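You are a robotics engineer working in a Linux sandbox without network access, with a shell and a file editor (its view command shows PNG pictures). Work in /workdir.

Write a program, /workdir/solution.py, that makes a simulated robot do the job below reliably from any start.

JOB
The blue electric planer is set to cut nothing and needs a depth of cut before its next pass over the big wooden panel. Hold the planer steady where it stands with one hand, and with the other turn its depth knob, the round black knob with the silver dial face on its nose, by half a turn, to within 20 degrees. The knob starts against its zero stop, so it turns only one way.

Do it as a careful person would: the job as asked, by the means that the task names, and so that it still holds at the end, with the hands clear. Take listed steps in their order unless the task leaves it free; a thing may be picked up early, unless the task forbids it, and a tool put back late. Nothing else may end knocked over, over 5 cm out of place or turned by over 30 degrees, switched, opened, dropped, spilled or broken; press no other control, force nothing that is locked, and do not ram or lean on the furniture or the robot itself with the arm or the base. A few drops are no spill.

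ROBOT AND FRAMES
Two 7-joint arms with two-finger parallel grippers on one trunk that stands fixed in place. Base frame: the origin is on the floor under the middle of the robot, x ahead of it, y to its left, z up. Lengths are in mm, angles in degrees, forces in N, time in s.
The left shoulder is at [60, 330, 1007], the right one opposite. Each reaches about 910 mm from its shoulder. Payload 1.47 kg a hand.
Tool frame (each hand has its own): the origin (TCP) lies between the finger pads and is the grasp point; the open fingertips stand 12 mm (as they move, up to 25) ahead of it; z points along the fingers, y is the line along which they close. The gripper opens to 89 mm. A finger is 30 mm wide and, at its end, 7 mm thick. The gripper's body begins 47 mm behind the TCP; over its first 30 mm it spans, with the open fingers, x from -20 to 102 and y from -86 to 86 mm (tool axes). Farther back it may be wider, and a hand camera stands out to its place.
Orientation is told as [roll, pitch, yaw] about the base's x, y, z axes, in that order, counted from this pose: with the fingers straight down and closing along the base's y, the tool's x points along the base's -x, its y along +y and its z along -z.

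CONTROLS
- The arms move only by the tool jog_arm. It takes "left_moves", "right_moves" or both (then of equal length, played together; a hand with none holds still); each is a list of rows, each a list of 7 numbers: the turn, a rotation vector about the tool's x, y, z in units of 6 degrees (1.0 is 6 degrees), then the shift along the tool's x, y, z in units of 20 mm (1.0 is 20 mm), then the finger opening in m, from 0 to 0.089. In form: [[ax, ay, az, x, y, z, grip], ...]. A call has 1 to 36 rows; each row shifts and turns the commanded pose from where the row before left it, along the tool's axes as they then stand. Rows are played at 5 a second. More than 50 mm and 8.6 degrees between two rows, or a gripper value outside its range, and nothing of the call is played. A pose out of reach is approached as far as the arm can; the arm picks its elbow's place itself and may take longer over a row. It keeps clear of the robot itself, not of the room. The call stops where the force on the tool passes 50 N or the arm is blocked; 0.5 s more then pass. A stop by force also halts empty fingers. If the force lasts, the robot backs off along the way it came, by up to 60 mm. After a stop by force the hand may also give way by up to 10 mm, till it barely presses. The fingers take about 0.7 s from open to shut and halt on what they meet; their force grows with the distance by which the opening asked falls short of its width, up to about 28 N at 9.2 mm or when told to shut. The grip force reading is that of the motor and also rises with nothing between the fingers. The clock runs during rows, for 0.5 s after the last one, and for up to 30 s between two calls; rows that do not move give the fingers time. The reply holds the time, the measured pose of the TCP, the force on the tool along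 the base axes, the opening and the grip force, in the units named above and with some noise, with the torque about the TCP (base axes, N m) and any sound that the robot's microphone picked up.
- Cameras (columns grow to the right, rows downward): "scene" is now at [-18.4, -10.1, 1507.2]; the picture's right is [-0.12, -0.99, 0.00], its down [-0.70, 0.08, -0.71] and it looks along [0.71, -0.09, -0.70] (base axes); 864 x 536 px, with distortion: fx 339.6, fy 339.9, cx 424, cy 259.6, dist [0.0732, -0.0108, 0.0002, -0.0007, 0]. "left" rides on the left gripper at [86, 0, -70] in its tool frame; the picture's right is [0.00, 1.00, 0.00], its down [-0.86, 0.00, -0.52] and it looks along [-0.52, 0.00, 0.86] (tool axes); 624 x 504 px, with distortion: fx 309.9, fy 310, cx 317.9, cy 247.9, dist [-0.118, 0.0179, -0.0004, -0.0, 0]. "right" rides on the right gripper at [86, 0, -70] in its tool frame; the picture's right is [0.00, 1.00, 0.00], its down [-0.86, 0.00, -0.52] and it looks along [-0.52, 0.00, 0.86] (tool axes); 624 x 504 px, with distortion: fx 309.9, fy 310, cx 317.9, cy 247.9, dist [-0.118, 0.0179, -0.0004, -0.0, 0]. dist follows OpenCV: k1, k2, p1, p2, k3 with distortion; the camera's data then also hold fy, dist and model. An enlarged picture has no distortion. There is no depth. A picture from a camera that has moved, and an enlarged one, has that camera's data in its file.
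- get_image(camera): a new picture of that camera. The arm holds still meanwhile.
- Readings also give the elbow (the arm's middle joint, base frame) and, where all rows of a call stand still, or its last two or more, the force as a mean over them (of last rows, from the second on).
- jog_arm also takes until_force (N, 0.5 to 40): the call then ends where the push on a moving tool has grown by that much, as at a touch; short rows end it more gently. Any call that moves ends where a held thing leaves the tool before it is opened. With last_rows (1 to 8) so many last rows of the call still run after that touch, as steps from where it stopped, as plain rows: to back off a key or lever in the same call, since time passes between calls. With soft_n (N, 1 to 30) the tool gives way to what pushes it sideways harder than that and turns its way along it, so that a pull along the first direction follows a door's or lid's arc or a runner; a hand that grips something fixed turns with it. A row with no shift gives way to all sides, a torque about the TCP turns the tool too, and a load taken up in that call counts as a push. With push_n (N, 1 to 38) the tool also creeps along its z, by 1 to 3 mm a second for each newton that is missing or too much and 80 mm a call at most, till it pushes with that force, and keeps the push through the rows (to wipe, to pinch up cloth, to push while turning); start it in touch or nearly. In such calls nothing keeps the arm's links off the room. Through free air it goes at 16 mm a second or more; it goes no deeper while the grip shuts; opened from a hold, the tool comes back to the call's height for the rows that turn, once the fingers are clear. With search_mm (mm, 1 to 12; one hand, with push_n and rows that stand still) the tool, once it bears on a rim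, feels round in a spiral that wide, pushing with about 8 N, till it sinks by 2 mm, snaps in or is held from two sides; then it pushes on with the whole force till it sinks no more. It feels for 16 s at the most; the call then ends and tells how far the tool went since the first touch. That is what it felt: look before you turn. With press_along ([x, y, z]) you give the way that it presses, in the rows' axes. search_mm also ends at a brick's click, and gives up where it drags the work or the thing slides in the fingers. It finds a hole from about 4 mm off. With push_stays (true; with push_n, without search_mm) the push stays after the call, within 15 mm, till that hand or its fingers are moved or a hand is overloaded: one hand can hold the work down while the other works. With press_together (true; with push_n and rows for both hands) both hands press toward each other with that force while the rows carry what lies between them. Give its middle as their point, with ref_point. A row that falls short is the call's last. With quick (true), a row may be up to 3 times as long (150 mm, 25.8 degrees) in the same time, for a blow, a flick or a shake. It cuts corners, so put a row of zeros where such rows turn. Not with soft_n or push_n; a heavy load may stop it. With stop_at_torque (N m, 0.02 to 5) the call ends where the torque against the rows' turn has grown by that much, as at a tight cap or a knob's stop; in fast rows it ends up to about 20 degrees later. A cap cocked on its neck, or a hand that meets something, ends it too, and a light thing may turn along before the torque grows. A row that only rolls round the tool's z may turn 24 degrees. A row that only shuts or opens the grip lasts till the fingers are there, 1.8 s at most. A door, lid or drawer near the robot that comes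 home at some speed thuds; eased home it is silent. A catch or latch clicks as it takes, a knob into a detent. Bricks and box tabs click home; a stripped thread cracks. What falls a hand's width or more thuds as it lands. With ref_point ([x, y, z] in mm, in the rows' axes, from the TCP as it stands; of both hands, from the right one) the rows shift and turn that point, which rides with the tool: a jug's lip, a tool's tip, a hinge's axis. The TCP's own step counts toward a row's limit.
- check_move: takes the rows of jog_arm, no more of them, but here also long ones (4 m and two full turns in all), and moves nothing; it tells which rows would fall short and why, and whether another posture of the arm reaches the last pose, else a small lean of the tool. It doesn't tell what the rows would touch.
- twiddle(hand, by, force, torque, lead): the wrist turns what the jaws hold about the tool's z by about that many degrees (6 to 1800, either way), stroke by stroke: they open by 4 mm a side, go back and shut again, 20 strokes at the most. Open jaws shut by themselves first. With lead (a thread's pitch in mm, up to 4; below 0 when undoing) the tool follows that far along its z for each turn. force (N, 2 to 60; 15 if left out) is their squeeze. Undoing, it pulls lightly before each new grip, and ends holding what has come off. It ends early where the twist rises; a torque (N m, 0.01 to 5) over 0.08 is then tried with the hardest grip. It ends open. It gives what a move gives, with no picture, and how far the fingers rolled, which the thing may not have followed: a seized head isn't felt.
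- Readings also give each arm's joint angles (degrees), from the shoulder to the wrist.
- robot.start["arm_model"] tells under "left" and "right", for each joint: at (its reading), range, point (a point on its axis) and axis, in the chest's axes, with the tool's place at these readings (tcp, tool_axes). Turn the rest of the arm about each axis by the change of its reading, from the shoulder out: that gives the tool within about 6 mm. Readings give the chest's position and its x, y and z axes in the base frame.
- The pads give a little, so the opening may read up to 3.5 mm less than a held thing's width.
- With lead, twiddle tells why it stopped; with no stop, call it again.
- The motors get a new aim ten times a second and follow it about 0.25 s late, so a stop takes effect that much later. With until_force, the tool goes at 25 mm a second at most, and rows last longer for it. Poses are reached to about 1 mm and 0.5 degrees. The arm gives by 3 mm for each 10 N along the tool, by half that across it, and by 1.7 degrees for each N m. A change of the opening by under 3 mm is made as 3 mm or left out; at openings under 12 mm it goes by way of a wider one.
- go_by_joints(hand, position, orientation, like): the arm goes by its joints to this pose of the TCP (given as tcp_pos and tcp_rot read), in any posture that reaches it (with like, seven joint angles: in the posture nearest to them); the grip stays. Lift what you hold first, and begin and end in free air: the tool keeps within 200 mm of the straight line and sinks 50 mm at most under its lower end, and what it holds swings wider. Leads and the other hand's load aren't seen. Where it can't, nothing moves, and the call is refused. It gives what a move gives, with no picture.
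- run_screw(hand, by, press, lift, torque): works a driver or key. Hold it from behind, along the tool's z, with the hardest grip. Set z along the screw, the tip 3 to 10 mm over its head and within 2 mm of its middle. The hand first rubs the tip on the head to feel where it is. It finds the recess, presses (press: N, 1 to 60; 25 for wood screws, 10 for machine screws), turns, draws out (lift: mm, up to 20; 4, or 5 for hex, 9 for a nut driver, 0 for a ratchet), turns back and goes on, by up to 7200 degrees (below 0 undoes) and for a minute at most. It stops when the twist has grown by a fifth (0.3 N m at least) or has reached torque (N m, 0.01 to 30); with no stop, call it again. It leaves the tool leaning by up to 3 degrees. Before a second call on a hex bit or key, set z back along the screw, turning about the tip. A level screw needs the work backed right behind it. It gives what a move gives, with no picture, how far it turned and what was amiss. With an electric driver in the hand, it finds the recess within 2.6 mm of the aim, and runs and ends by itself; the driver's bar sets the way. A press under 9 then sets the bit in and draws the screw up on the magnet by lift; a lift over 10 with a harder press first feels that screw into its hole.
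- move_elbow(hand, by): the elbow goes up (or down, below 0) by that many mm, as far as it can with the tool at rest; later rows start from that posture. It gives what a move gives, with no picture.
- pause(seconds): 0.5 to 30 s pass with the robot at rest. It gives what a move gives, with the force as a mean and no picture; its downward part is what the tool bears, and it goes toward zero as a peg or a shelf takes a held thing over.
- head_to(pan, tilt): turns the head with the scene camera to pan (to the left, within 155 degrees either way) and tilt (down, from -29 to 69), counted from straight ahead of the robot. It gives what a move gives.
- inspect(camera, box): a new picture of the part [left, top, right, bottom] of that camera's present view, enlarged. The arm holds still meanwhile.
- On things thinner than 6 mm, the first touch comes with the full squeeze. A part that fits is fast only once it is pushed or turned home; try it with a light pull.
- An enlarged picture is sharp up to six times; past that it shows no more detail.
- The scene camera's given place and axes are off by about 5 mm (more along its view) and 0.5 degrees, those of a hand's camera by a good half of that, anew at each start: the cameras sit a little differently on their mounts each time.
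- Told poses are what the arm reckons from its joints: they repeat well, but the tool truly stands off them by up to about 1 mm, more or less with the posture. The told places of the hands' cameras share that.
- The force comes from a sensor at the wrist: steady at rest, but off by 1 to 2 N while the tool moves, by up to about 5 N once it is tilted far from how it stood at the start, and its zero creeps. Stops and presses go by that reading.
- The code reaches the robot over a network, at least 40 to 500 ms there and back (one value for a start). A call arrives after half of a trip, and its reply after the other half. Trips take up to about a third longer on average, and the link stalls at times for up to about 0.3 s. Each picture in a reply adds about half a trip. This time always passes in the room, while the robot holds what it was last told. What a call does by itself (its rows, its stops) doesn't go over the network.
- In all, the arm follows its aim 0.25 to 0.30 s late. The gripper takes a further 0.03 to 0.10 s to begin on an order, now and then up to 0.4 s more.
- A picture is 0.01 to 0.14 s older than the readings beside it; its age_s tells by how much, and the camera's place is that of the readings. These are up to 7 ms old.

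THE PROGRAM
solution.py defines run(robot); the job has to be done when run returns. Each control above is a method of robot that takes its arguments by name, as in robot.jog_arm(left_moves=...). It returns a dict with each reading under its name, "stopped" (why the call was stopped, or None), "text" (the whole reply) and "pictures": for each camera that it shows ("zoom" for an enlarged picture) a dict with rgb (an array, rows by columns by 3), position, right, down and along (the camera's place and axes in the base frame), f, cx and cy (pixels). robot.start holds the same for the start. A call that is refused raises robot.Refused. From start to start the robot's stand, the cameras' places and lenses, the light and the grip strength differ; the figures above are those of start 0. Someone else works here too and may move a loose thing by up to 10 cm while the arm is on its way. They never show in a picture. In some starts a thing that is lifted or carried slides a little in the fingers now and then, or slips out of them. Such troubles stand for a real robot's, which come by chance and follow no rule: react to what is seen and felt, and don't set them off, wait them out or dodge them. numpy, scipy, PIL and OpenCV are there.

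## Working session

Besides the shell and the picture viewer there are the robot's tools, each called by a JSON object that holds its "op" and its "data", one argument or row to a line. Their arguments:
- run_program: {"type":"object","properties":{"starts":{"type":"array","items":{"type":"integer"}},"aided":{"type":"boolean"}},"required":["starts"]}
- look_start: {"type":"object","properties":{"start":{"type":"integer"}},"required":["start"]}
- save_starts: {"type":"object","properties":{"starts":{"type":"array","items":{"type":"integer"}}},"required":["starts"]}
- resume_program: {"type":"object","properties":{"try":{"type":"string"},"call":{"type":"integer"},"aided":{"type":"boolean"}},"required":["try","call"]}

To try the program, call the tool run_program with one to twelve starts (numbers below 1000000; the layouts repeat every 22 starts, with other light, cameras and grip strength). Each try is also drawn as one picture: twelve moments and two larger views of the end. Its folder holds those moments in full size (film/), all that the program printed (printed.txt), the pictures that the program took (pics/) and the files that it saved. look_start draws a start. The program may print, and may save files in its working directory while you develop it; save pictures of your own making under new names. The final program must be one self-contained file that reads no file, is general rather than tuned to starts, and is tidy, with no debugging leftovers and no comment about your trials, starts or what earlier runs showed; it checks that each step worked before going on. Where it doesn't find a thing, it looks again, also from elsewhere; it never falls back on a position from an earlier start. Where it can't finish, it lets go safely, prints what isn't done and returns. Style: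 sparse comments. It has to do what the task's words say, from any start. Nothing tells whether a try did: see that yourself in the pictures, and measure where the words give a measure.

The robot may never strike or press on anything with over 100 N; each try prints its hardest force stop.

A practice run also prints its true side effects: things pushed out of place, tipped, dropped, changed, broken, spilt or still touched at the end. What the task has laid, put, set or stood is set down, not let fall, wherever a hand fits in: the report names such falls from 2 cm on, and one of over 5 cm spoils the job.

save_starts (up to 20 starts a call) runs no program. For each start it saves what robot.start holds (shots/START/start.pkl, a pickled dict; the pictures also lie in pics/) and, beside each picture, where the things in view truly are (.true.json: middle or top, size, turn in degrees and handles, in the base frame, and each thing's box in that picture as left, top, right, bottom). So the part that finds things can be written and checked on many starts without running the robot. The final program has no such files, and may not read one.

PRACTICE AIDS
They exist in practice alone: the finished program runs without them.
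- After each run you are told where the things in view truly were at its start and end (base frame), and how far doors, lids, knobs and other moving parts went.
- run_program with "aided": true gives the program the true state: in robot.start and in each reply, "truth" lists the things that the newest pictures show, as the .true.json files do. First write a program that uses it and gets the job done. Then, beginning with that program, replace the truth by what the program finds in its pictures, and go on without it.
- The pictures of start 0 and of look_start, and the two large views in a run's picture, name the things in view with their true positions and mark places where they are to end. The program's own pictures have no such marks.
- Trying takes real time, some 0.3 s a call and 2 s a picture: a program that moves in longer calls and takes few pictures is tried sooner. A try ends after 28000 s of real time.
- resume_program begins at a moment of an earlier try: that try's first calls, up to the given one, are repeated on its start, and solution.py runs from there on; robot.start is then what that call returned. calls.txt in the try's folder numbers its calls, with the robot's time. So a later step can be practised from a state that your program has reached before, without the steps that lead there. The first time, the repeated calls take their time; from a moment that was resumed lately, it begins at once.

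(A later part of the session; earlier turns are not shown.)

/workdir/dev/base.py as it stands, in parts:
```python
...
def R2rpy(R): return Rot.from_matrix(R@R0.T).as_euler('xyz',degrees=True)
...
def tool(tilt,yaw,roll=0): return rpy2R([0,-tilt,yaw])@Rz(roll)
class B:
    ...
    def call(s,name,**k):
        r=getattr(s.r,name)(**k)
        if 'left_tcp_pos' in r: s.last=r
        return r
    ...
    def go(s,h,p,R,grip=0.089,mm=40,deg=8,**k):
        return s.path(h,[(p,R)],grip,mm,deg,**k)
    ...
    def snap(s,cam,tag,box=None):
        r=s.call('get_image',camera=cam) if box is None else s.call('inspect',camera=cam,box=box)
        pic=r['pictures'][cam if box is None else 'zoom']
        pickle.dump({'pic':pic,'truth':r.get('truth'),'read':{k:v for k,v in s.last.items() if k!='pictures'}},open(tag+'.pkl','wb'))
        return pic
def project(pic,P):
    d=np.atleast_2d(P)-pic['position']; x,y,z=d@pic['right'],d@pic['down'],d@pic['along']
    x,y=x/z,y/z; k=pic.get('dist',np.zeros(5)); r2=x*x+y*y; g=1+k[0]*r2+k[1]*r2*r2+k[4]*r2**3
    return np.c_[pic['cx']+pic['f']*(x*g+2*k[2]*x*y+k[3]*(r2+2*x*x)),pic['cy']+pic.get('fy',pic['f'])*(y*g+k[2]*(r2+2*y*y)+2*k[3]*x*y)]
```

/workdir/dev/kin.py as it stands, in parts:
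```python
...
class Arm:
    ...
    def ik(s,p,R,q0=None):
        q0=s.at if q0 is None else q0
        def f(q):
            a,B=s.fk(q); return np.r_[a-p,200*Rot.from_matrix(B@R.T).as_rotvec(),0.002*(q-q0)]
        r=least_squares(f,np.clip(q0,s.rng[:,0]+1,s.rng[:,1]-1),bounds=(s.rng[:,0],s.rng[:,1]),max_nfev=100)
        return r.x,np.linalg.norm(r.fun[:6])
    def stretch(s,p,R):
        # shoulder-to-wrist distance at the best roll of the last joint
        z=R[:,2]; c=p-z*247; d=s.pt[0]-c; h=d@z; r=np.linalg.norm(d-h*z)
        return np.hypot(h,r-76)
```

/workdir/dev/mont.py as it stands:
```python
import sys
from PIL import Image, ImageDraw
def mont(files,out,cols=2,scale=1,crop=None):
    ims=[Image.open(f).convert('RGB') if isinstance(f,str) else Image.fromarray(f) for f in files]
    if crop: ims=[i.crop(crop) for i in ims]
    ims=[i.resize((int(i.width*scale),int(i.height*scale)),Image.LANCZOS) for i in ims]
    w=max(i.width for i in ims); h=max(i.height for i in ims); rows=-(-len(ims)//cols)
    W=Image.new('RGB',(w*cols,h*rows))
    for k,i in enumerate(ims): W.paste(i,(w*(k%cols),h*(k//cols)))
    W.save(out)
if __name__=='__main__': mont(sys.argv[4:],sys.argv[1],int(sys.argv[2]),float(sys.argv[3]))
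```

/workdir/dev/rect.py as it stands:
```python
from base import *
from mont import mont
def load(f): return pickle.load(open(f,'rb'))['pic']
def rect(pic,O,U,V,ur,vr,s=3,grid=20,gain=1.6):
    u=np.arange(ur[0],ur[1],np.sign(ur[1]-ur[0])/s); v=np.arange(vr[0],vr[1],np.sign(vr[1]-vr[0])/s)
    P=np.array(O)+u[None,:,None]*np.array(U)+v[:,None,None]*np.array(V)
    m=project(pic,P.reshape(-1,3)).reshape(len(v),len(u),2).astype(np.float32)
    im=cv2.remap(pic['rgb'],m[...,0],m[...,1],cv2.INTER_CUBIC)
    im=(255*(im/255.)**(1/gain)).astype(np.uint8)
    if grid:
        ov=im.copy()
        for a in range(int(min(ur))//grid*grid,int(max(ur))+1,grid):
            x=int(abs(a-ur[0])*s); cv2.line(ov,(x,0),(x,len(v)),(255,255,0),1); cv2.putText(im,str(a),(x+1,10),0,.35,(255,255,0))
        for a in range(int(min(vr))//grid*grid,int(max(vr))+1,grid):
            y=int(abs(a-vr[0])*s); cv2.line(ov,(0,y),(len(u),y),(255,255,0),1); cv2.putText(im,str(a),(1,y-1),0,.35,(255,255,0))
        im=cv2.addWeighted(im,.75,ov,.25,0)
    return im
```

{"op": "run_program", "data": {
  "starts": [1],
  "aided": true
}}

```text
start 1: the program ran to its end; ended at 36 s after 25 calls; force stops 0; side effects: none; picture: runs/004_start1/film.png
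truly, at the start (base frame, mm): electric planer middle [748.0, -96.0, 849.0], turned -90.0 degrees; planer depth knob middle [729.0, 33.0, 854.0], turned to 0.0 degrees (shut 0.0, open 300.0); planer lock-on button middle [711.0, -60.0, 905.0], slid to -0.0 (shut 0.0, open 4.0)
truly, at the end (base frame, mm): electric planer middle [748.0, -96.0, 849.0], turned -90.0 degrees; planer depth knob middle [729.0, 33.0, 854.0], turned to 0.0 degrees (shut 0.0, open 300.0); planer lock-on button middle [711.0, -60.0, 905.0], slid to -0.0 (shut 0.0, open 4.0); planer trigger middle [729.0, -82.0, 892.0], slid to -0.0 (shut 0.0, open 7.0); planer drum middle [729.0, -23.0, 785.0], turned to -0.1 degrees (shut 0.0, open 360.0); planer front shoe middle [729.0, 36.0, 765.0], slid to 0.0 (shut 0.0, open 2.0); taped cord splice middle [882.0, -23.0, 767.0], turned 65.0 degrees; planer cord middle [784.0, -181.0, 777.0]
truly, parts that move: planer depth knob turns from 0 (shut) to 300 (open) degrees: 0 at the start, 0 to 0 on the way, 0 at the end; planer lock-on button slides from 0 (shut) to 4 (open) mm: -0 at the start, -0 to -0 on the way, -0 at the end; planer trigger slides from 0 (shut) to 7 (open) mm: -0 at the start, -0 to -0 on the way, -0 at the end; planer front shoe slides from 0 (shut) to 2 (open) mm: 0 at the start, 0 to 0 on the way, 0 at the end; planer drum turns from 0 (shut) to 360 (open) degrees: -0.1 at the start, -0.1 to -0.1 on the way, -0.1 at the end
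left t 1.6 at [ 399.6  300.3 1099.6] err [-0.4  0.3 -0.4] 0.1 J [61.5, -37.3, -38.7, 119.0, -22.1, 91.6, -151.7] F [-0.1, -0.5, -0.2] T [0.06, -0.02, 0.0] w 88.8 None []
right t 4.3 at [ 500.1 -139.9  999.9] err [ 0.1  0.1 -0.1] 0.1 J [42.6, -19.9, -14.7, 147.0, -100.2, 27.5, -67.3] F [-0.3, 0.8, 1.4] T [-0.06, 0.17, -0.09] w 88.8 None []
right t 6.1 at [ 639.7 -140.9  934.7] err [-0.3 -0.9 -0.3] 0.2 J [37.4, 13.1, -19.9, 119.6, -123.5, 15.5, -42.1] F [0.0, 0.6, 1.3] T [-0.06, 0.17, -0.08] w 88.8 None []
right t 9.6 at [640.7   9.9 895.4] err [ 0.7 -0.1  0.4] 0.6 J [48.4, 28.2, -15.3, 106.5, -100.0, 25.9, -52.8] F [0.1, 0.3, 1.4] T [-0.04, 0.2, -0.02] w 88.8 None []
right t 12.9 at [ 520.1  -20.2 1000. ] err [ 0.1 -0.2  0. ] 0.2 J [54.0, -2.8, -11.6, 130.6, -88.8, 35.4, -66.9] F [-0.4, 0.7, 1.3] T [-0.05, 0.13, -0.07] w 88.8 None []
left t 15.9 at [ 600.8  201.  1099.7] err [ 0.8  1.  -0.3] 0.2 J [60.1, -0.8, -47.2, 102.3, 2.1, 58.5, -97.9] F [0.1, 0.1, 0.2] T [-0.02, 0.02, 0.0] w 88.8 None []
left t 19.1 at [ 728.4   81.7 1002.1] err [-0.6 -1.3  2.1] 0.1 J [21.1, 48.8, -28.8, 54.5, 66.5, 85.4, -97.9] F [-0.1, -0.1, 0.0] T [0.0, -0.01, 0.01] w 88.8 None []
left t 22.9 at [729.   83.1 999. ] err [ 0.   0.1 -1. ] 0.4 J [20.7, 49.0, -28.4, 54.6, 66.8, 85.4, -98.2] F [0.0, -0.1, 0.0] T [0.01, 0.01, 0.0] w 45.2 None []
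left t 24.0 at [729.2  83.1 999.7] err [ 0.2  0.1 -0.3] 0.1 J [20.9, 48.9, -28.6, 54.6, 66.5, 85.3, -98.1] F [0.2, 0.0, 0.0] T [0.0, 0.02, -0.01] w 45.2 None []
left t 29.6 at [729.3  82.2 999.1] err [ 0.3 -0.8 -0.9] 0.3 J [-9.0, 48.8, 32.1, 58.4, 21.8, 68.8, -174.8] F [0.5, -0.1, -0.2] T [-0.01, 0.06, -0.06] w 45.2 None []
left t 33.2 at [ 729.    83.6 1000.5] err [0.  0.6 0.5] 0.3 J [-9.2, 48.6, 32.1, 58.5, 21.9, 69.0, -174.9] F [0.2, -0.1, -0.1] T [-0.01, 0.02, -0.02] w 65.2 None []
left t 34.3 at [ 728.9   83.3 1000.4] err [-0.1  0.3  0.4] 0.2 J [-9.0, 49.0, 32.2, 57.6, 21.6, 69.7, -175.1] F [-0.1, -0.1, -0.2] T [-0.01, -0.01, 0.02] w 65.2 None []
```

```bash
cd /workdir/dev; python3 -c "
from rect import *
d='../runs/004_start1/'
a=rect(load(d+'r2.pkl'),[729,33,0],[0,-1,0],[0,0,1],(-50,90),(920,800),4.4,10)
b=rect(load(d+'r1.pkl'),[714,33,0],[0,-1,0],[0,0,1],(100,260),(950,810),3.85,10)
c=load(d+'r0.pkl')['rgb']
e=[rect(load(d+f),[x,83,1000],[0,-.707,-.707],[0,.707,-.707],(-140,60),(-100,100),3,10) for f,x in [('r4.pkl',700),('r5.pkl',729),('r6.pkl',729)]]
mont([a,b,c]+e,'../pics/m.png',3)
"
```

```text
(no output)
```

View /workdir/pics/m.png

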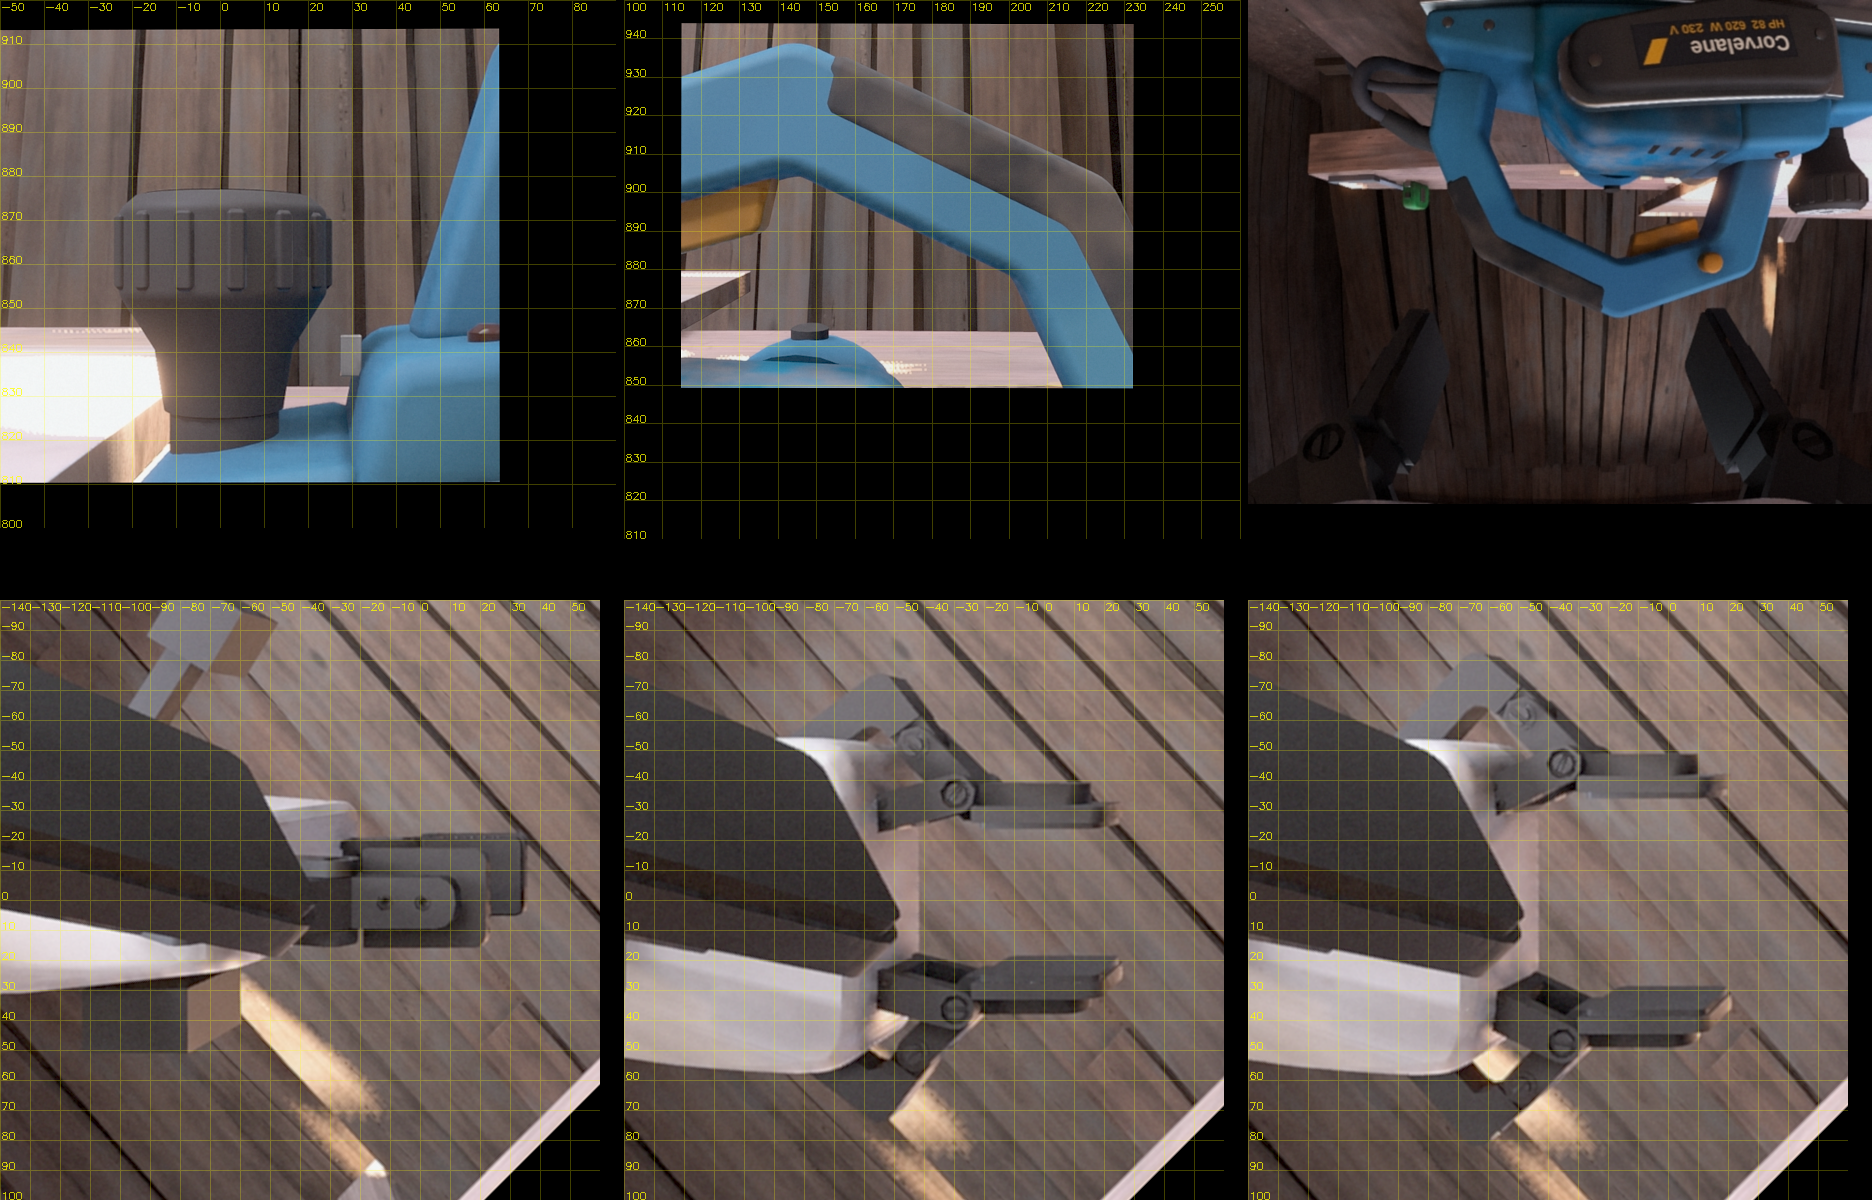

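```bash
cd /workdir/dev; python3 -c "
from kin import *
A=Arm('right')
def hold(b,c):
    u=np.array([0,-1.,0]); z=np.array([0,0,1.]); s=np.array([-1.,0,0]); a=np.radians(24)
    h=u*np.cos(a)-z*np.sin(a); n=u*np.sin(a)+z*np.cos(a); b=np.radians(b)
    Z=-(n*np.cos(b)+s*np.sin(b)); R=np.c_[h,np.cross(Z,h),Z]
    return R@Rot.from_euler('y',-c,degrees=True).as_matrix()
print(hold(30,20).round(2))
for k in [(779,133),(779,33),(729,33),(879,133),(850,200),(650,33)]:
    p=np.r_[k[0],k[1]-180,906]; print(k)
    for c in [0,15,30]:
        print('  c',c,[int(A.stretch(p,hold(b,c))) for b in range(0,91,10)])
for k in [(779,133),(729,33),(650,33)]:
  for b in [20,30,45,75,90]:
    q,e=A.ik(np.r_[k[0],k[1]-180,906],hold(b,15),np.array([30,20,0,90,0,60,-70])); print(k,b,q,round(e,1))
"
```

```text
[[ 0.2 -0.9  0.5]
 [-0.7  0.2  0.6]
 [-0.7 -0.5 -0.6]]
(779, 133)
  c 0 [676, 635, 598, 567, 543, 528, 521, 520, 520, 522]
  c 15 [659, 620, 585, 556, 534, 522, 521, 530, 528, 520]
  c 30 [649, 614, 582, 556, 537, 525, 520, 521, 521, 521]
(779, 33)
  c 0 [658, 616, 576, 542, 515, 498, 490, 491, 493, 490]
  c 15 [649, 608, 570, 537, 512, 495, 490, 494, 497, 490]
  c 30 [644, 607, 573, 543, 520, 503, 494, 491, 490, 492]
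(729, 33)
  c 0 [610, 567, 527, 493, 466, 449, 442, 444, 444, 442]
  c 15 [599, 558, 520, 487, 462, 447, 442, 448, 449, 442]
  c 30 [594, 557, 523, 493, 470, 454, 445, 443, 442, 445]
(879, 133)
  c 0 [772, 731, 694, 662, 638, 622, 614, 614, 614, 614]
  c 15 [757, 718, 682, 652, 630, 617, 614, 621, 623, 614]
  c 30 [748, 713, 681, 654, 634, 620, 614, 613, 613, 614]
(850, 200)
  c 0 [761, 722, 687, 657, 634, 620, 613, 611, 611, 614]
  c 15 [742, 705, 671, 643, 624, 613, 612, 619, 616, 611]
  c 30 [729, 696, 666, 642, 624, 614, 611, 613, 612, 611]
(650, 33)
  c 0 [533, 490, 451, 416, 390, 373, 367, 368, 368, 367]
  c 15 [521, 480, 442, 409, 384, 370, 368, 376, 374, 367]
  c 30 [515, 478, 444, 415, 392, 376, 369, 367, 367, 370]
(779, 133) 20 [  18.3   74.7  -47.2   27.1  -89.9  -58.9 -100.6] 46.6
(779, 133) 30 [  19.    74.6  -47.3   27.4  -89.9  -54.6 -103.1] 20.4
(779, 133) 45 [  18.7   54.5  -17.1   68.9  -83.9  -31.5 -148.6] 0.0
(779, 133) 75 [  42.7   45.2  -25.    91.  -175.    35.4  -49. ] 2.6
(779, 133) 90 [  67.8   67.2  -56.7   91.7 -151.    43.5  -37. ] 0.0
(729, 33) 20 [   9.9   74.3  -49.4   26.6  -89.9  -73.5 -104.8] 9.6
(729, 33) 30 [  12.4   55.   -25.6   62.6 -102.5  -54.6 -128.3] 0.0
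(729, 33) 45 [  13.2   42.   -18.1   96.9  -69.5  -41.2 -175. ] 0.0
(729, 33) 75 [  85.3  114.1  -89.3  114.6 -175.    50.1   45.5] 0.0
(729, 33) 90 [  62.3   49.3  -48.5  116.  -164.8   62.5  -39.7] 0.0
(650, 33) 20 [  10.7   43.8  -18.1   78.9 -113.6  -56.2 -127.4] 0.0
(650, 33) 30 [   7.5   34.7  -12.2   98.  -100.6  -43.3 -148.4] 0.0
(650, 33) 45 [  45.6   43.8  -54.7  117.9  -55.3  -60.7 -175. ] 0.0
(650, 33) 75 [ 100.2  104.9  -81.5  131.2 -175.    52.4   37.3] 0.0
(650, 33) 90 [  53.4   30.3  -32.7  133.7 -167.7   73.2  -55.4] 0.0
```

```bash
cd /workdir/dev; python3 -c "
from rect import *
import json
ims=[]
for i in range(24):
    s=pickle.load(open(f'../shots/{i}/start.pkl','rb'))
    t=json.load(open(f'../shots/{i}/pics/000_left.true.json'))['things'][0]['centre']
    for c in ['scene','left']:
        p=s['pictures'][c]; u=project(p,t)[0].astype(int)
        im=cv2.getRectSubPix(p['rgb'],(150,120),(float(u[0]),float(u[1]))); ims.append(im)
mont(ims,'../pics/m.png',8,1.5)
"
```

```text
(no output)
```

View /workdir/pics/m.png

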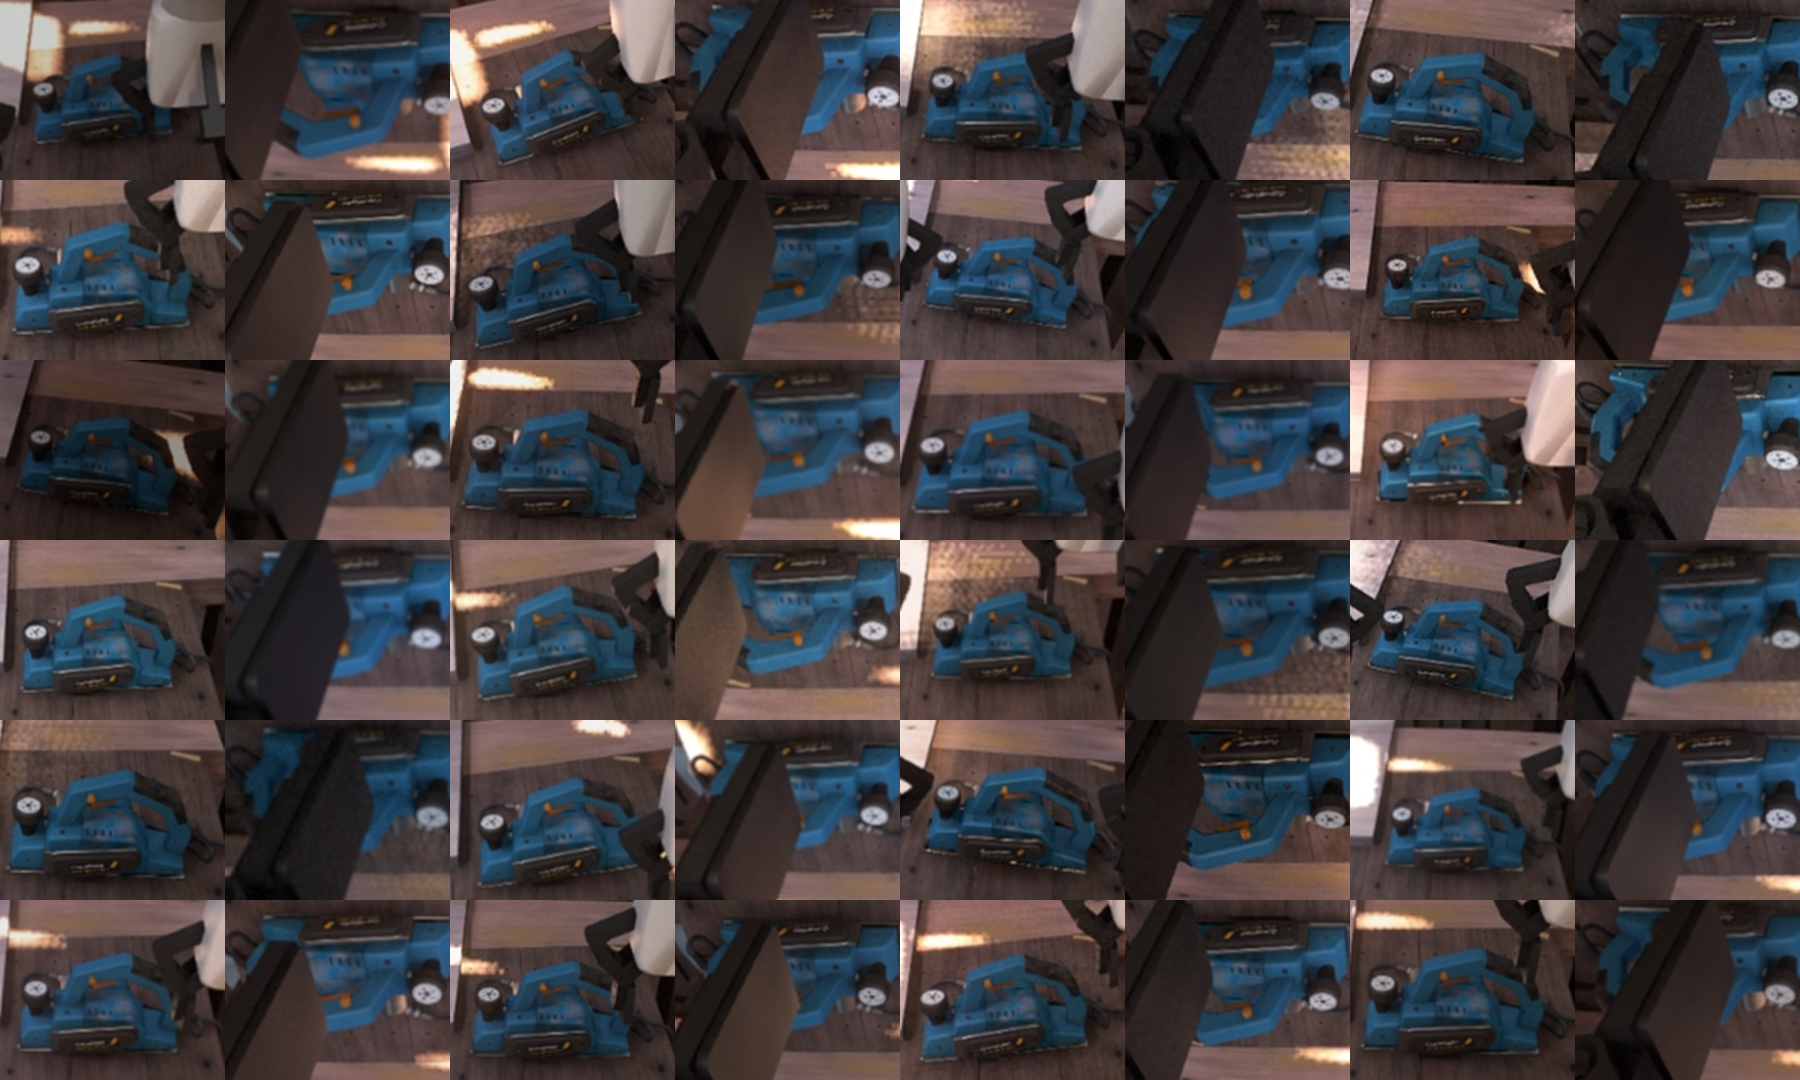

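```bash
cd /workdir; cat dev/base.py > solution.py; cat >> solution.py <<'E'
def zoom(b,cam,tag,P,half):
    pic=b.snap(cam,tag+'f'); u=project(pic,P)[0]
    return b.snap(cam,tag,[int(u[0]-half*1.24),int(u[1]-half),int(u[0]+half*1.24),int(u[1]+half)])
def hold(b,c):
    u=np.array([0,-1.,0]); z=np.array([0,0,1.]); s=np.array([-1.,0,0]); a=np.radians(24)
    h=u*np.cos(a)-z*np.sin(a); n=u*np.sin(a)+z*np.cos(a); b=np.radians(b)
    Z=-(n*np.cos(b)+s*np.sin(b)); R=np.c_[-h,np.cross(Z,-h),Z]
    return R@Rot.from_euler('y',c,degrees=True).as_matrix()
def knob(r):
    for t in r['truth']:
        if t['name']=='planer depth knob': return t
def still(b,h,g,n=4,**k):
    r=b.call('jog_arm',**{h+'_moves':[[0,0,0,0,0,0,g]]*n},**k)
    print('still',h,r[h+'_tcp_pos'],'F',r[h+'_wrist_force'],'T',r[h+'_ft_torque'],'w',r[h+'_width'],r[h+'_grip_force'],'RF',r['right_wrist_force'],r['right_ft_torque'],r['stopped'],[l for l in r['text'].split('\n') if 'sound' in l or 'hear' in l])
    return r
def run(robot):
    b=B(robot)
    K=np.array(knob(robot.start)['pivot']); K[2]=876
    H=K+[0,-180,30]
    b.go('left',[420,330,1130],tool(10,0,-90))
    b.go('right',[420,-380,1130],tool(10,0,90))
    b.call('head_to',pan=0,tilt=40)
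    zoom(b,'scene','s0',K+[0,-110,-30],50)
    R=hold(20,0); print(R2rpy(R))
    b.go('right',H-110*R[:,2],R); b.snap('right','r0')
    b.go('left',K+[-20,30,100],tool(45,-50,-180)); zoom(b,'left','l0',K,45)
    b.go('right',H,R,mm=20,until_force=8); b.snap('right','r1')
    still(b,'right',0.089,3)
    still(b,'right',0.0,6); b.snap('right','r2'); still(b,'right',0.0,3)
    G=0.064
    b.go('left',K+[0,0,50],tool(45,-80,-180),grip=G); zoom(b,'left','l1',K,60)
    b.go('left',K,tool(45,-80,-180),grip=G,mm=10,until_force=6)
    for i in range(3):
        still(b,'left',G,3)
        zoom(b,'left',f'a{i}',K,90)
        still(b,'left',0.0,5); still(b,'left',0.0,3)
        for y in [-60,-40,-20]:
            r=b.go('left',K,tool(45,y,-180),grip=0,deg=5); print([l for l in r['text'].split('\n') if not l.startswith(('left','right','chest','head','time'))]); still(b,'left',0.0,3)
        zoom(b,'left',f'b{i}',K,90); print(knob(b.call('get_image',camera='scene')))
        still(b,'left',G,3)
        if i<2: b.go('left',K,tool(45,-80,-180),grip=G)
    b.go('left',K+[-20,10,100],tool(45,-20,-180),grip=G); zoom(b,'left','l9',K,45)
    still(b,'right',0.089,5)
    b.go('right',H-110*R[:,2],R)
    print(b.call('get_image',camera='left')['truth'])
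E
```

```text
(no output)
```

{"op": "run_program", "data": {
  "starts": [2],
  "aided": true
}}

```text
start 2: the program ran to its end; ended at 84 s after 73 calls; force stops 0; side effects: none; picture: runs/005_start2/film.png
truly, at the start (base frame, mm): electric planer middle [798.0, -96.0, 849.0], turned -90.0 degrees; planer depth knob middle [779.0, 33.0, 854.0], turned to 0.0 degrees (shut 0.0, open 300.0)
truly, at the end (base frame, mm): electric planer middle [798.0, -98.0, 849.0], turned -90.0 degrees; planer depth knob middle [780.0, 32.0, 854.0], turned to 179.7 degrees (shut 0.0, open 300.0); planer lock-on button middle [762.0, -61.0, 905.0], slid to -0.0 (shut 0.0, open 4.0); planer trigger middle [780.0, -83.0, 892.0], slid to -0.0 (shut 0.0, open 7.0); planer drum middle [780.0, -24.0, 785.0], turned to -0.1 degrees (shut 0.0, open 360.0); planer front shoe middle [780.0, 35.0, 766.0], slid to 1.2 (shut 0.0, open 2.0); planer cord middle [833.0, -181.0, 777.0]; taped cord splice middle [931.0, -24.0, 767.0], turned 65.0 degrees; wood sliver middle [1067.0, -262.0, 763.0], turned -112.0 degrees
truly, parts that move: planer depth knob turns from 0 (shut) to 300 (open) degrees: 0 at the start, 0 to 179.7 on the way, 179.7 at the end; planer trigger slides from 0 (shut) to 7 (open) mm: -0 at the start, -0 to -0 on the way, -0 at the end; planer lock-on button slides from 0 (shut) to 4 (open) mm: -0 at the start, -0 to -0 on the way, -0 at the end; planer front shoe slides from 0 (shut) to 2 (open) mm: 0 at the start, 0 to 1.2 on the way, 1.2 at the end; planer drum turns from 0 (shut) to 360 (open) degrees: -0.1 at the start, -0.1 to -0.1 on the way, -0.1 at the end
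] None []
left t 74.9 at [779.   32.6 875.7] err [ 0.  -0.4 -0.3] 0.3 J [49.7, 53.0, -33.2, 80.6, 65.8, 14.1, -40.9] F [-1.2, 2.9, -1.9] T [0.06, 0.03, 0.02] w 44.8 None []
[]
still left [779.2, 32.6, 875.7] F [-1.6, 3.0, -1.9] T [0.01, 0.1, 0.03] w 44.8 28.1 RF [-2.7, -2.5, 0.2] [0.21, 0.43, 0.06] None []
{'name': 'planer depth knob', 'centre': [780.0, 32.0, 854.0], 'handles': [[780.0, 32.0, 862.0]], 'moves': 'turns', 'axis': [0.0, 0.0, 1.0], 'pivot': [780.0, 32.0, 850.0], 'now': 179.7, 'shut_open': [0.0, 300.0]}
still left [779.3, 32.5, 875.6] F [0.2, 0.1, 0.3] T [-0.01, 0.05, 0.0] w 64.0 0.0 RF [-3.6, -3.1, 0.1] [0.28, 0.45, 0.03] None []
left t 80.5 at [758.5  43.  976.7] err [-0.5  0.   0.7] 0.3 J [57.0, 41.1, -42.3, 87.9, 55.7, 19.9, -33.1] F [0.3, 0.3, 0.2] T [-0.04, 0.04, -0.04] w 64.0 None []
still right [780.4, -146.2, 904.8] F [-0.4, -0.2, 0.1] T [0.0, -0.05, -0.01] w 88.3 0.1 RF [-0.4, -0.2, 0.1] [0.0, -0.05, -0.01] None []
right t 84.0 at [ 740.2 -189.1 1000.4] err [-1.2 -0.1 -0. ] 0.3 J [29.2, 30.4, -30.3, 82.9, 45.3, 53.9, -102.6] F [-0.3, -0.7, 0.4] T [0.07, -0.02, 0.02] w 88.3 None []
[{'name': 'electric planer', 'centre': [798.0, -98.0, 849.0], 'size': [311.0, 155.0, 178.0], 'yaw': -90.0, 'tilt': 0, 'foot_top_z': [760.0, 938.0], 'handles': [[779.0, -141.0, 906.0]]}, {'name': 'planer depth knob', 'centre': [780.0, 32.0, 854.0], 'handles': [[780.0, 32.0, 862.0]], 'moves': 'turns', 'axis': [0.0, 0.0, 1.0], 'pivot': [780.0, 32.0, 850.0], 'now': 179.7, 'shut_open': [0.0, 300.0]}, {'name': 'planer lock-on button', 'centre': [762.0, -61.0, 905.0], 'handles': [[757.0, -61.0, 905.0]], 'moves': 'slides', 'axis': [1.0, 0.0, 0.0], 'now': -0.0, 'shut_open': [0.0, 4.0]}, {'name': 'planer trigger', 'centre': [780.0, -83.0, 892.0], 'handles': [[780.0, -83.0, 883.0]], 'moves':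 'slides', 'axis': [0.0, 0.27, 0.96], 'now': -0.0, 'shut_open': [0.0, 7.0]}, {'name': 'planer front shoe', 'centre': [780.0, 35.0, 766.0], 'moves': 'slides', 'axis': [0.0, 0.0, 1.0], 'now': 1.2, 'shut_open': [0.0, 2.0]}, {'name': 'planer cord', 'centre': [833.0, -181.0, 777.0], 'corners': [[915.0, -59.0, 767.0], [915.0, -59.0, 767.0], [747.0, -255.0, 801.0], [748.0, -255.0, 811.0]], 'top_z': 820.0}, {'name': 'taped cord splice', 'centre': [931.0, -24.0, 767.0], 'size': [77.0, 13.0, 14.0], 'yaw': 65.0, 'tilt': 3, 'foot_top_z': [760.0, 775.0]}, {'name': 'wood sliver', 'centre': [1067.0, -262.0, 763.0], 'size': [60.0, 17.0, 7.0], 'yaw': -112.0, 'tilt': 0, 'foot_top_z': [760.0, 767.0]}]
```

```bash
cd /workdir; cut -c1-210 runs/005_start2/printed.txt | grep -v '^\[\]' | head -64
```

```text
left t 3.0 at [ 419.8  330.3 1130. ] err [-0.2  0.3  0. ] 0.1 J [38.9, -34.9, -26.2, 120.1, -17.5, 82.4, -73.5] F [0.2, 0.2, 0.1] T [-0.03, 0.02, 0.0] w 88.7 None []
right t 6.0 at [ 419.9 -380.5 1129.8] err [-0.1 -0.5 -0.2] 0.2 J [29.5, -34.0, -26.2, 119.7, -15.6, 81.6, -83.2] F [0.2, 0.0, 0.1] T [-0.02, 0.03, 0.01] w 88.7 None []
[ 20.  24. -90.]
right t 10.7 at [ 741.4 -190.6 1001.7] err [ 0.  -1.6  1.3] 0.3 J [29.2, 31.1, -31.1, 81.8, 45.8, 55.2, -102.7] F [-0.2, -0.3, 0.3] T [0.01, 0.0, -0.01] w 88.7 None []
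left t 14.5 at [759.3  63.6 977.1] err [0.3 0.6 1.1] 0.2 J [36.4, 36.7, -27.2, 82.2, 65.9, 40.5, -74.6] F [-0.3, 0.0, 0.0] T [0.01, -0.04, 0.01] w 88.7 None []
right t 20.6 at [ 780.3 -146.2  905.2] err [ 1.3  0.8 -0.8] 0.3 J [28.1, 45.4, -27.0, 74.3, 52.5, 47.9, -104.4] F [-0.4, -0.3, 0.3] T [0.01, -0.03, -0.01] w 88.7 None []
still right [780.4, -146.3, 905.3] F [-0.3, -0.2, 0.3] T [0.0, -0.01, -0.01] w 88.7 0.0 RF [-0.3, -0.2, 0.3] [0.0, -0.01, -0.01] None []
still right [779.7, -146.6, 904.7] F [0.1, -0.6, 0.0] T [0.03, 0.36, 0.06] w 38.0 28.0 RF [0.1, -0.6, 0.0] [0.03, 0.36, 0.06] None []
still right [779.7, -146.6, 904.7] F [-0.3, -0.7, 0.0] T [0.01, 0.35, 0.04] w 38.0 27.7 RF [-0.3, -0.7, 0.0] [0.01, 0.35, 0.04] None []
left t 27.4 at [779.3  31.5 926. ] err [ 0.3 -1.5  0. ] 0.2 J [19.7, 59.8, -17.9, 46.2, 62.7, 68.3, -88.6] F [0.4, -0.1, 0.3] T [0.05, 0.05, -0.05] w 64.0 None []
left t 30.2 at [779.1  33.7 875.8] err [ 0.1  0.7 -0.2] 0.1 J [19.5, 62.1, -16.0, 49.5, 63.8, 64.3, -93.1] F [0.4, 0.0, 0.4] T [0.05, 0.04, -0.04] w 64.0 None []
still left [779.2, 33.6, 875.9] F [0.4, 0.0, 0.5] T [0.05, 0.04, -0.04] w 64.0 0.0 RF [-1.1, -0.9, -0.1] [0.15, 0.32, 0.12] None []
still left [779.5, 33.8, 875.9] F [1.3, -0.3, 0.5] T [0.08, 0.06, -0.04] w 44.5 27.8 RF [-1.8, -0.5, 0.1] [0.09, 0.4, 0.03] None []
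still left [779.5, 33.8, 875.9] F [1.3, -0.2, 0.5] T [0.08, 0.03, -0.03] w 44.5 28.0 RF [-2.1, -0.4, 0.0] [0.07, 0.4, 0.0] None []
left t 36.3 at [778.8  33.7 875.9] err [-0.2  0.7 -0.1] 0.1 J [29.3, 51.6, -19.9, 70.5, 71.9, 43.8, -87.4] F [1.9, 1.8, 0.4] T [0.04, 0.05, -0.03] w 44.5 None []
still left [778.8, 33.7, 875.9] F [1.6, 2.2, 0.5] T [0.04, 0.1, -0.02] w 44.5 27.9 RF [-1.5, -1.1, 0.1] [0.01, 0.38, 0.02] None []
left t 39.1 at [778.9  33.5 875.9] err [-0.1  0.5 -0.1] 0.1 J [38.2, 49.1, -22.9, 78.4, 74.4, 25.1, -72.4] F [-0.5, 3.5, 1.0] T [-0.07, 0.05, -0.04] w 44.5 None []
still left [778.9, 33.5, 875.9] F [-0.4, 3.6, 1.0] T [-0.03, 0.05, -0.01] w 44.5 27.6 RF [-1.8, -0.9, 0.1] [0.14, 0.33, 0.07] None []
left t 41.7 at [778.6  33.2 876. ] err [-0.4  0.2  0. ] 0.3 J [50.2, 53.1, -33.7, 80.7, 67.6, 13.9, -42.2] F [-0.4, 3.5, 1.4] T [-0.19, 0.24, 0.01] w 44.5 None []
still left [778.6, 33.2, 876.0] F [-0.1, 3.5, 1.1] T [-0.22, 0.13, -0.03] w 44.5 27.5 RF [-1.4, -1.3, 0.0] [0.14, 0.35, 0.08] None []
{'name': 'planer depth knob', 'centre': [779.0, 32.0, 854.0], 'handles': [[779.0, 32.0, 862.0]], 'moves': 'turns', 'axis': [0.0, 0.0, 1.0], 'pivot': [779.0, 32.0, 850.0], 'now': 59.9, 'shut_open': [0.0, 300.0]}
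still left [778.4, 31.1, 875.8] F [0.2, 0.3, 0.3] T [-0.03, 0.06, -0.03] w 64.0 0.0 RF [-1.5, -1.4, 0.1] [0.12, 0.4, 0.06] None []
left t 47.0 at [779.6  33.4 876.3] err [0.6 0.4 0.3] 0.3 J [19.5, 62.3, -16.0, 48.8, 63.2, 64.5, -92.6] F [0.3, 0.0, 0.2] T [0.02, 0.03, -0.03] w 64.0 None []
still left [779.4, 32.8, 876.2] F [0.3, 0.0, 0.2] T [0.01, 0.03, -0.03] w 64.0 0.0 RF [-2.4, -1.2, 0.2] [0.0, 0.45, -0.07] None []
still left [779.4, 32.9, 876.3] F [0.2, 0.3, 0.2] T [-0.03, 0.01, -0.04] w 44.5 27.4 RF [-2.1, -1.3, 0.2] [0.19, 0.37, 0.09] None []
still left [779.4, 32.9, 876.3] F [0.3, 0.3, 0.1] T [-0.02, 0.02, -0.03] w 44.5 27.9 RF [-2.2, -1.2, 0.2] [0.13, 0.39, 0.03] None []
left t 53.0 at [779.3  33.2 876.2] err [0.3 0.2 0.2] 0.3 J [28.9, 51.6, -19.2, 70.4, 71.7, 43.5, -87.6] F [1.2, 0.2, 1.8] T [0.09, 0.15, -0.07] w 44.5 None []
still left [779.3, 33.2, 876.2] F [0.1, 0.4, 3.3] T [0.11, -0.01, -0.02] w 44.5 28.0 RF [-1.3, -0.7, 0.2] [0.19, 0.37, 0.04] None []
left t 55.9 at [778.9  32.9 876.2] err [-0.1 -0.1  0.2] 0.1 J [37.9, 49.0, -22.4, 78.4, 73.8, 24.8, -72.1] F [0.5, 0.9, 2.7] T [0.01, 0.16, -0.09] w 44.5 None []
still left [778.9, 32.8, 876.2] F [1.0, 0.5, 1.4] T [0.0, 0.07, -0.04] w 44.5 28.0 RF [-2.6, -1.1, 0.3] [0.14, 0.37, 0.09] None []
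left t 58.4 at [778.5  32.7 876.1] err [-0.5 -0.3  0.1] 0.3 J [49.9, 53.0, -33.5, 80.7, 66.7, 14.2, -41.7] F [1.9, -1.1, 1.4] T [-0.02, 0.02, 0.0] w 44.5 None []
still left [778.5, 32.8, 876.1] F [0.2, -0.5, 3.3] T [-0.02, 0.06, -0.05] w 44.5 28.3 RF [0.1, -1.5, 0.2] [0.17, 0.46, 0.18] None []
{'name': 'planer depth knob', 'centre': [779.0, 32.0, 854.0], 'handles': [[779.0, 32.0, 862.0]], 'moves': 'turns', 'axis': [0.0, 0.0, 1.0], 'pivot': [779.0, 32.0, 850.0], 'now': 119.3, 'shut_open': [0.0, 300.0]
still left [778.8, 32.9, 875.8] F [0.4, 0.2, 0.0] T [-0.04, 0.04, -0.03] w 64.0 0.1 RF [-4.0, -1.2, 0.4] [0.12, 0.42, 0.05] None []
left t 63.5 at [778.4  32.9 875.6] err [-0.6 -0.1 -0.4] 0.3 J [18.9, 62.0, -14.6, 49.3, 62.5, 64.0, -93.3] F [0.2, 0.3, -0.1] T [-0.04, 0.03, -0.04] w 64.0 None []
still left [778.7, 33.4, 875.3] F [0.0, 0.1, 0.3] T [0.02, 0.0, -0.01] w 64.0 0.0 RF [-4.4, -2.6, 0.1] [0.3, 0.37, 0.13] None []
still left [778.9, 33.4, 875.5] F [0.5, 0.3, 0.3] T [-0.1, 0.09, -0.04] w 44.8 27.4 RF [-3.9, -2.8, 0.1] [0.51, 0.29, 0.36] None []
still left [778.9, 33.4, 875.5] F [0.9, 0.0, 0.3] T [-0.01, -0.01, -0.02] w 44.8 27.6 RF [-4.5, -2.1, 0.3] [0.18, 0.4, 0.11] None []
left t 69.3 at [778.7  33.2 875.4] err [-0.3  0.2 -0.6] 0.2 J [28.7, 51.4, -18.6, 70.5, 70.5, 43.0, -86.9] F [3.1, -0.2, 0.3] T [0.02, -0.06, -0.08] w 44.8 None []
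still left [778.6, 33.2, 875.4] F [1.3, 0.9, 0.4] T [0.14, -0.18, 0.01] w 44.8 28.0 RF [-2.9, -2.1, 0.3] [0.12, 0.41, 0.12] None []
left t 72.1 at [778.6  33.  875.4] err [-0.4  0.  -0.6] 0.4 J [37.2, 48.8, -21.4, 78.4, 73.3, 24.6, -72.5] F [-0.9, 1.5, -0.6] T [0.19, -0.09, 0.01] w 44.8 None []
still left [778.7, 33.0, 875.4] F [-0.4, 2.6, -1.1] T [0.16, -0.08, 0.01] w 44.8 28.1 RF [-3.9, -2.6, 0.2] [0.21, 0.34, 0.3] None []
left t 74.9 at [779.   32.6 875.7] err [ 0.  -0.4 -0.3] 0.3 J [49.7, 53.0, -33.2, 80.6, 65.8, 14.1, -40.9] F [-1.2, 2.9, -1.9] T [0.06, 0.03, 0.02] w 44.8 None []
still left [779.2, 32.6, 875.7] F [-1.6, 3.0, -1.9] T [0.01, 0.1, 0.03] w 44.8 28.1 RF [-2.7, -2.5, 0.2] [0.21, 0.43, 0.06] None []
{'name': 'planer depth knob', 'centre': [780.0, 32.0, 854.0], 'handles': [[780.0, 32.0, 862.0]], 'moves': 'turns', 'axis': [0.0, 0.0, 1.0], 'pivot': [780.0, 32.0, 850.0], 'now': 179.7, 'shut_open': [0.0, 300.0]
still left [779.3, 32.5, 875.6] F [0.2, 0.1, 0.3] T [-0.01, 0.05, 0.0] w 64.0 0.0 RF [-3.6, -3.1, 0.1] [0.28, 0.45, 0.03] None []
left t 80.5 at [758.5  43.  976.7] err [-0.5  0.   0.7] 0.3 J [57.0, 41.1, -42.3, 87.9, 55.7, 19.9, -33.1] F [0.3, 0.3, 0.2] T [-0.04, 0.04, -0.04] w 64.0 None []
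still right [780.4, -146.2, 904.8] F [-0.4, -0.2, 0.1] T [0.0, -0.05, -0.01] w 88.3 0.1 RF [-0.4, -0.2, 0.1] [0.0, -0.05, -0.01] None []
right t 84.0 at [ 740.2 -189.1 1000.4] err [-1.2 -0.1 -0. ] 0.3 J [29.2, 30.4, -30.3, 82.9, 45.3, 53.9, -102.6] F [-0.3, -0.7, 0.4] T [0.07, -0.02, 0.02] w 88.3 None []
[{'name': 'electric planer', 'centre': [798.0, -98.0, 849.0], 'size': [311.0, 155.0, 178.0], 'yaw': -90.0, 'tilt': 0, 'foot_top_z': [760.0, 938.0], 'handles': [[779.0, -141.0, 906.0]]}, {'name': 'planer depth k
```

View /workdir/runs/005_start2/film.png

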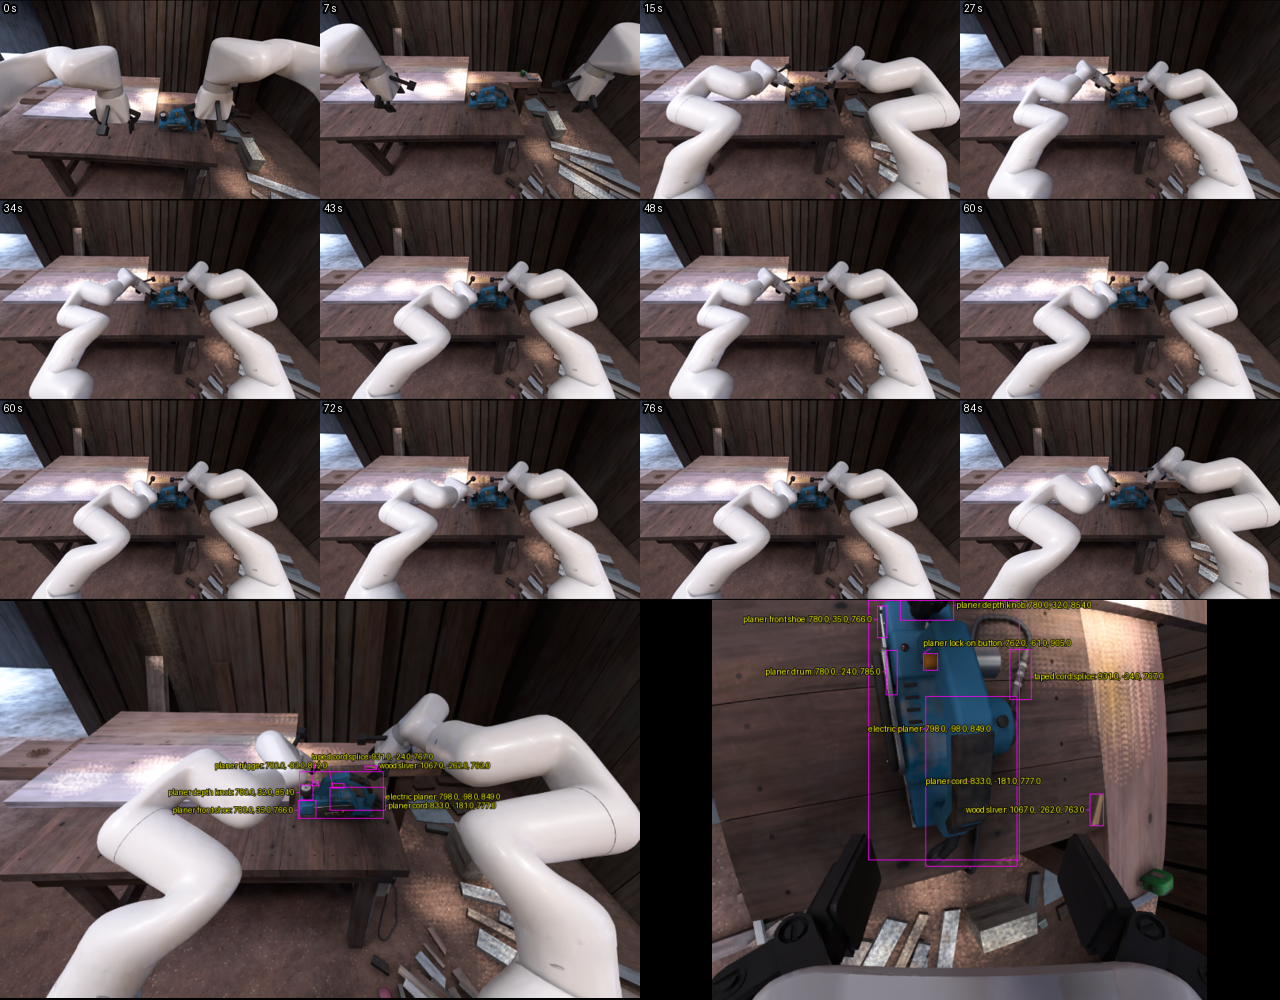

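```bash
cd /workdir/dev; python3 -c "
from rect import *
d='../runs/005_start2/'
mont([load(d+f+'.pkl')['rgb'] for f in ['r0','r1','r2','l0f','a0f','b0f','l1','a0','b2']],'../pics/m.png',3,0.9)
"
```

```text
(no output)
```

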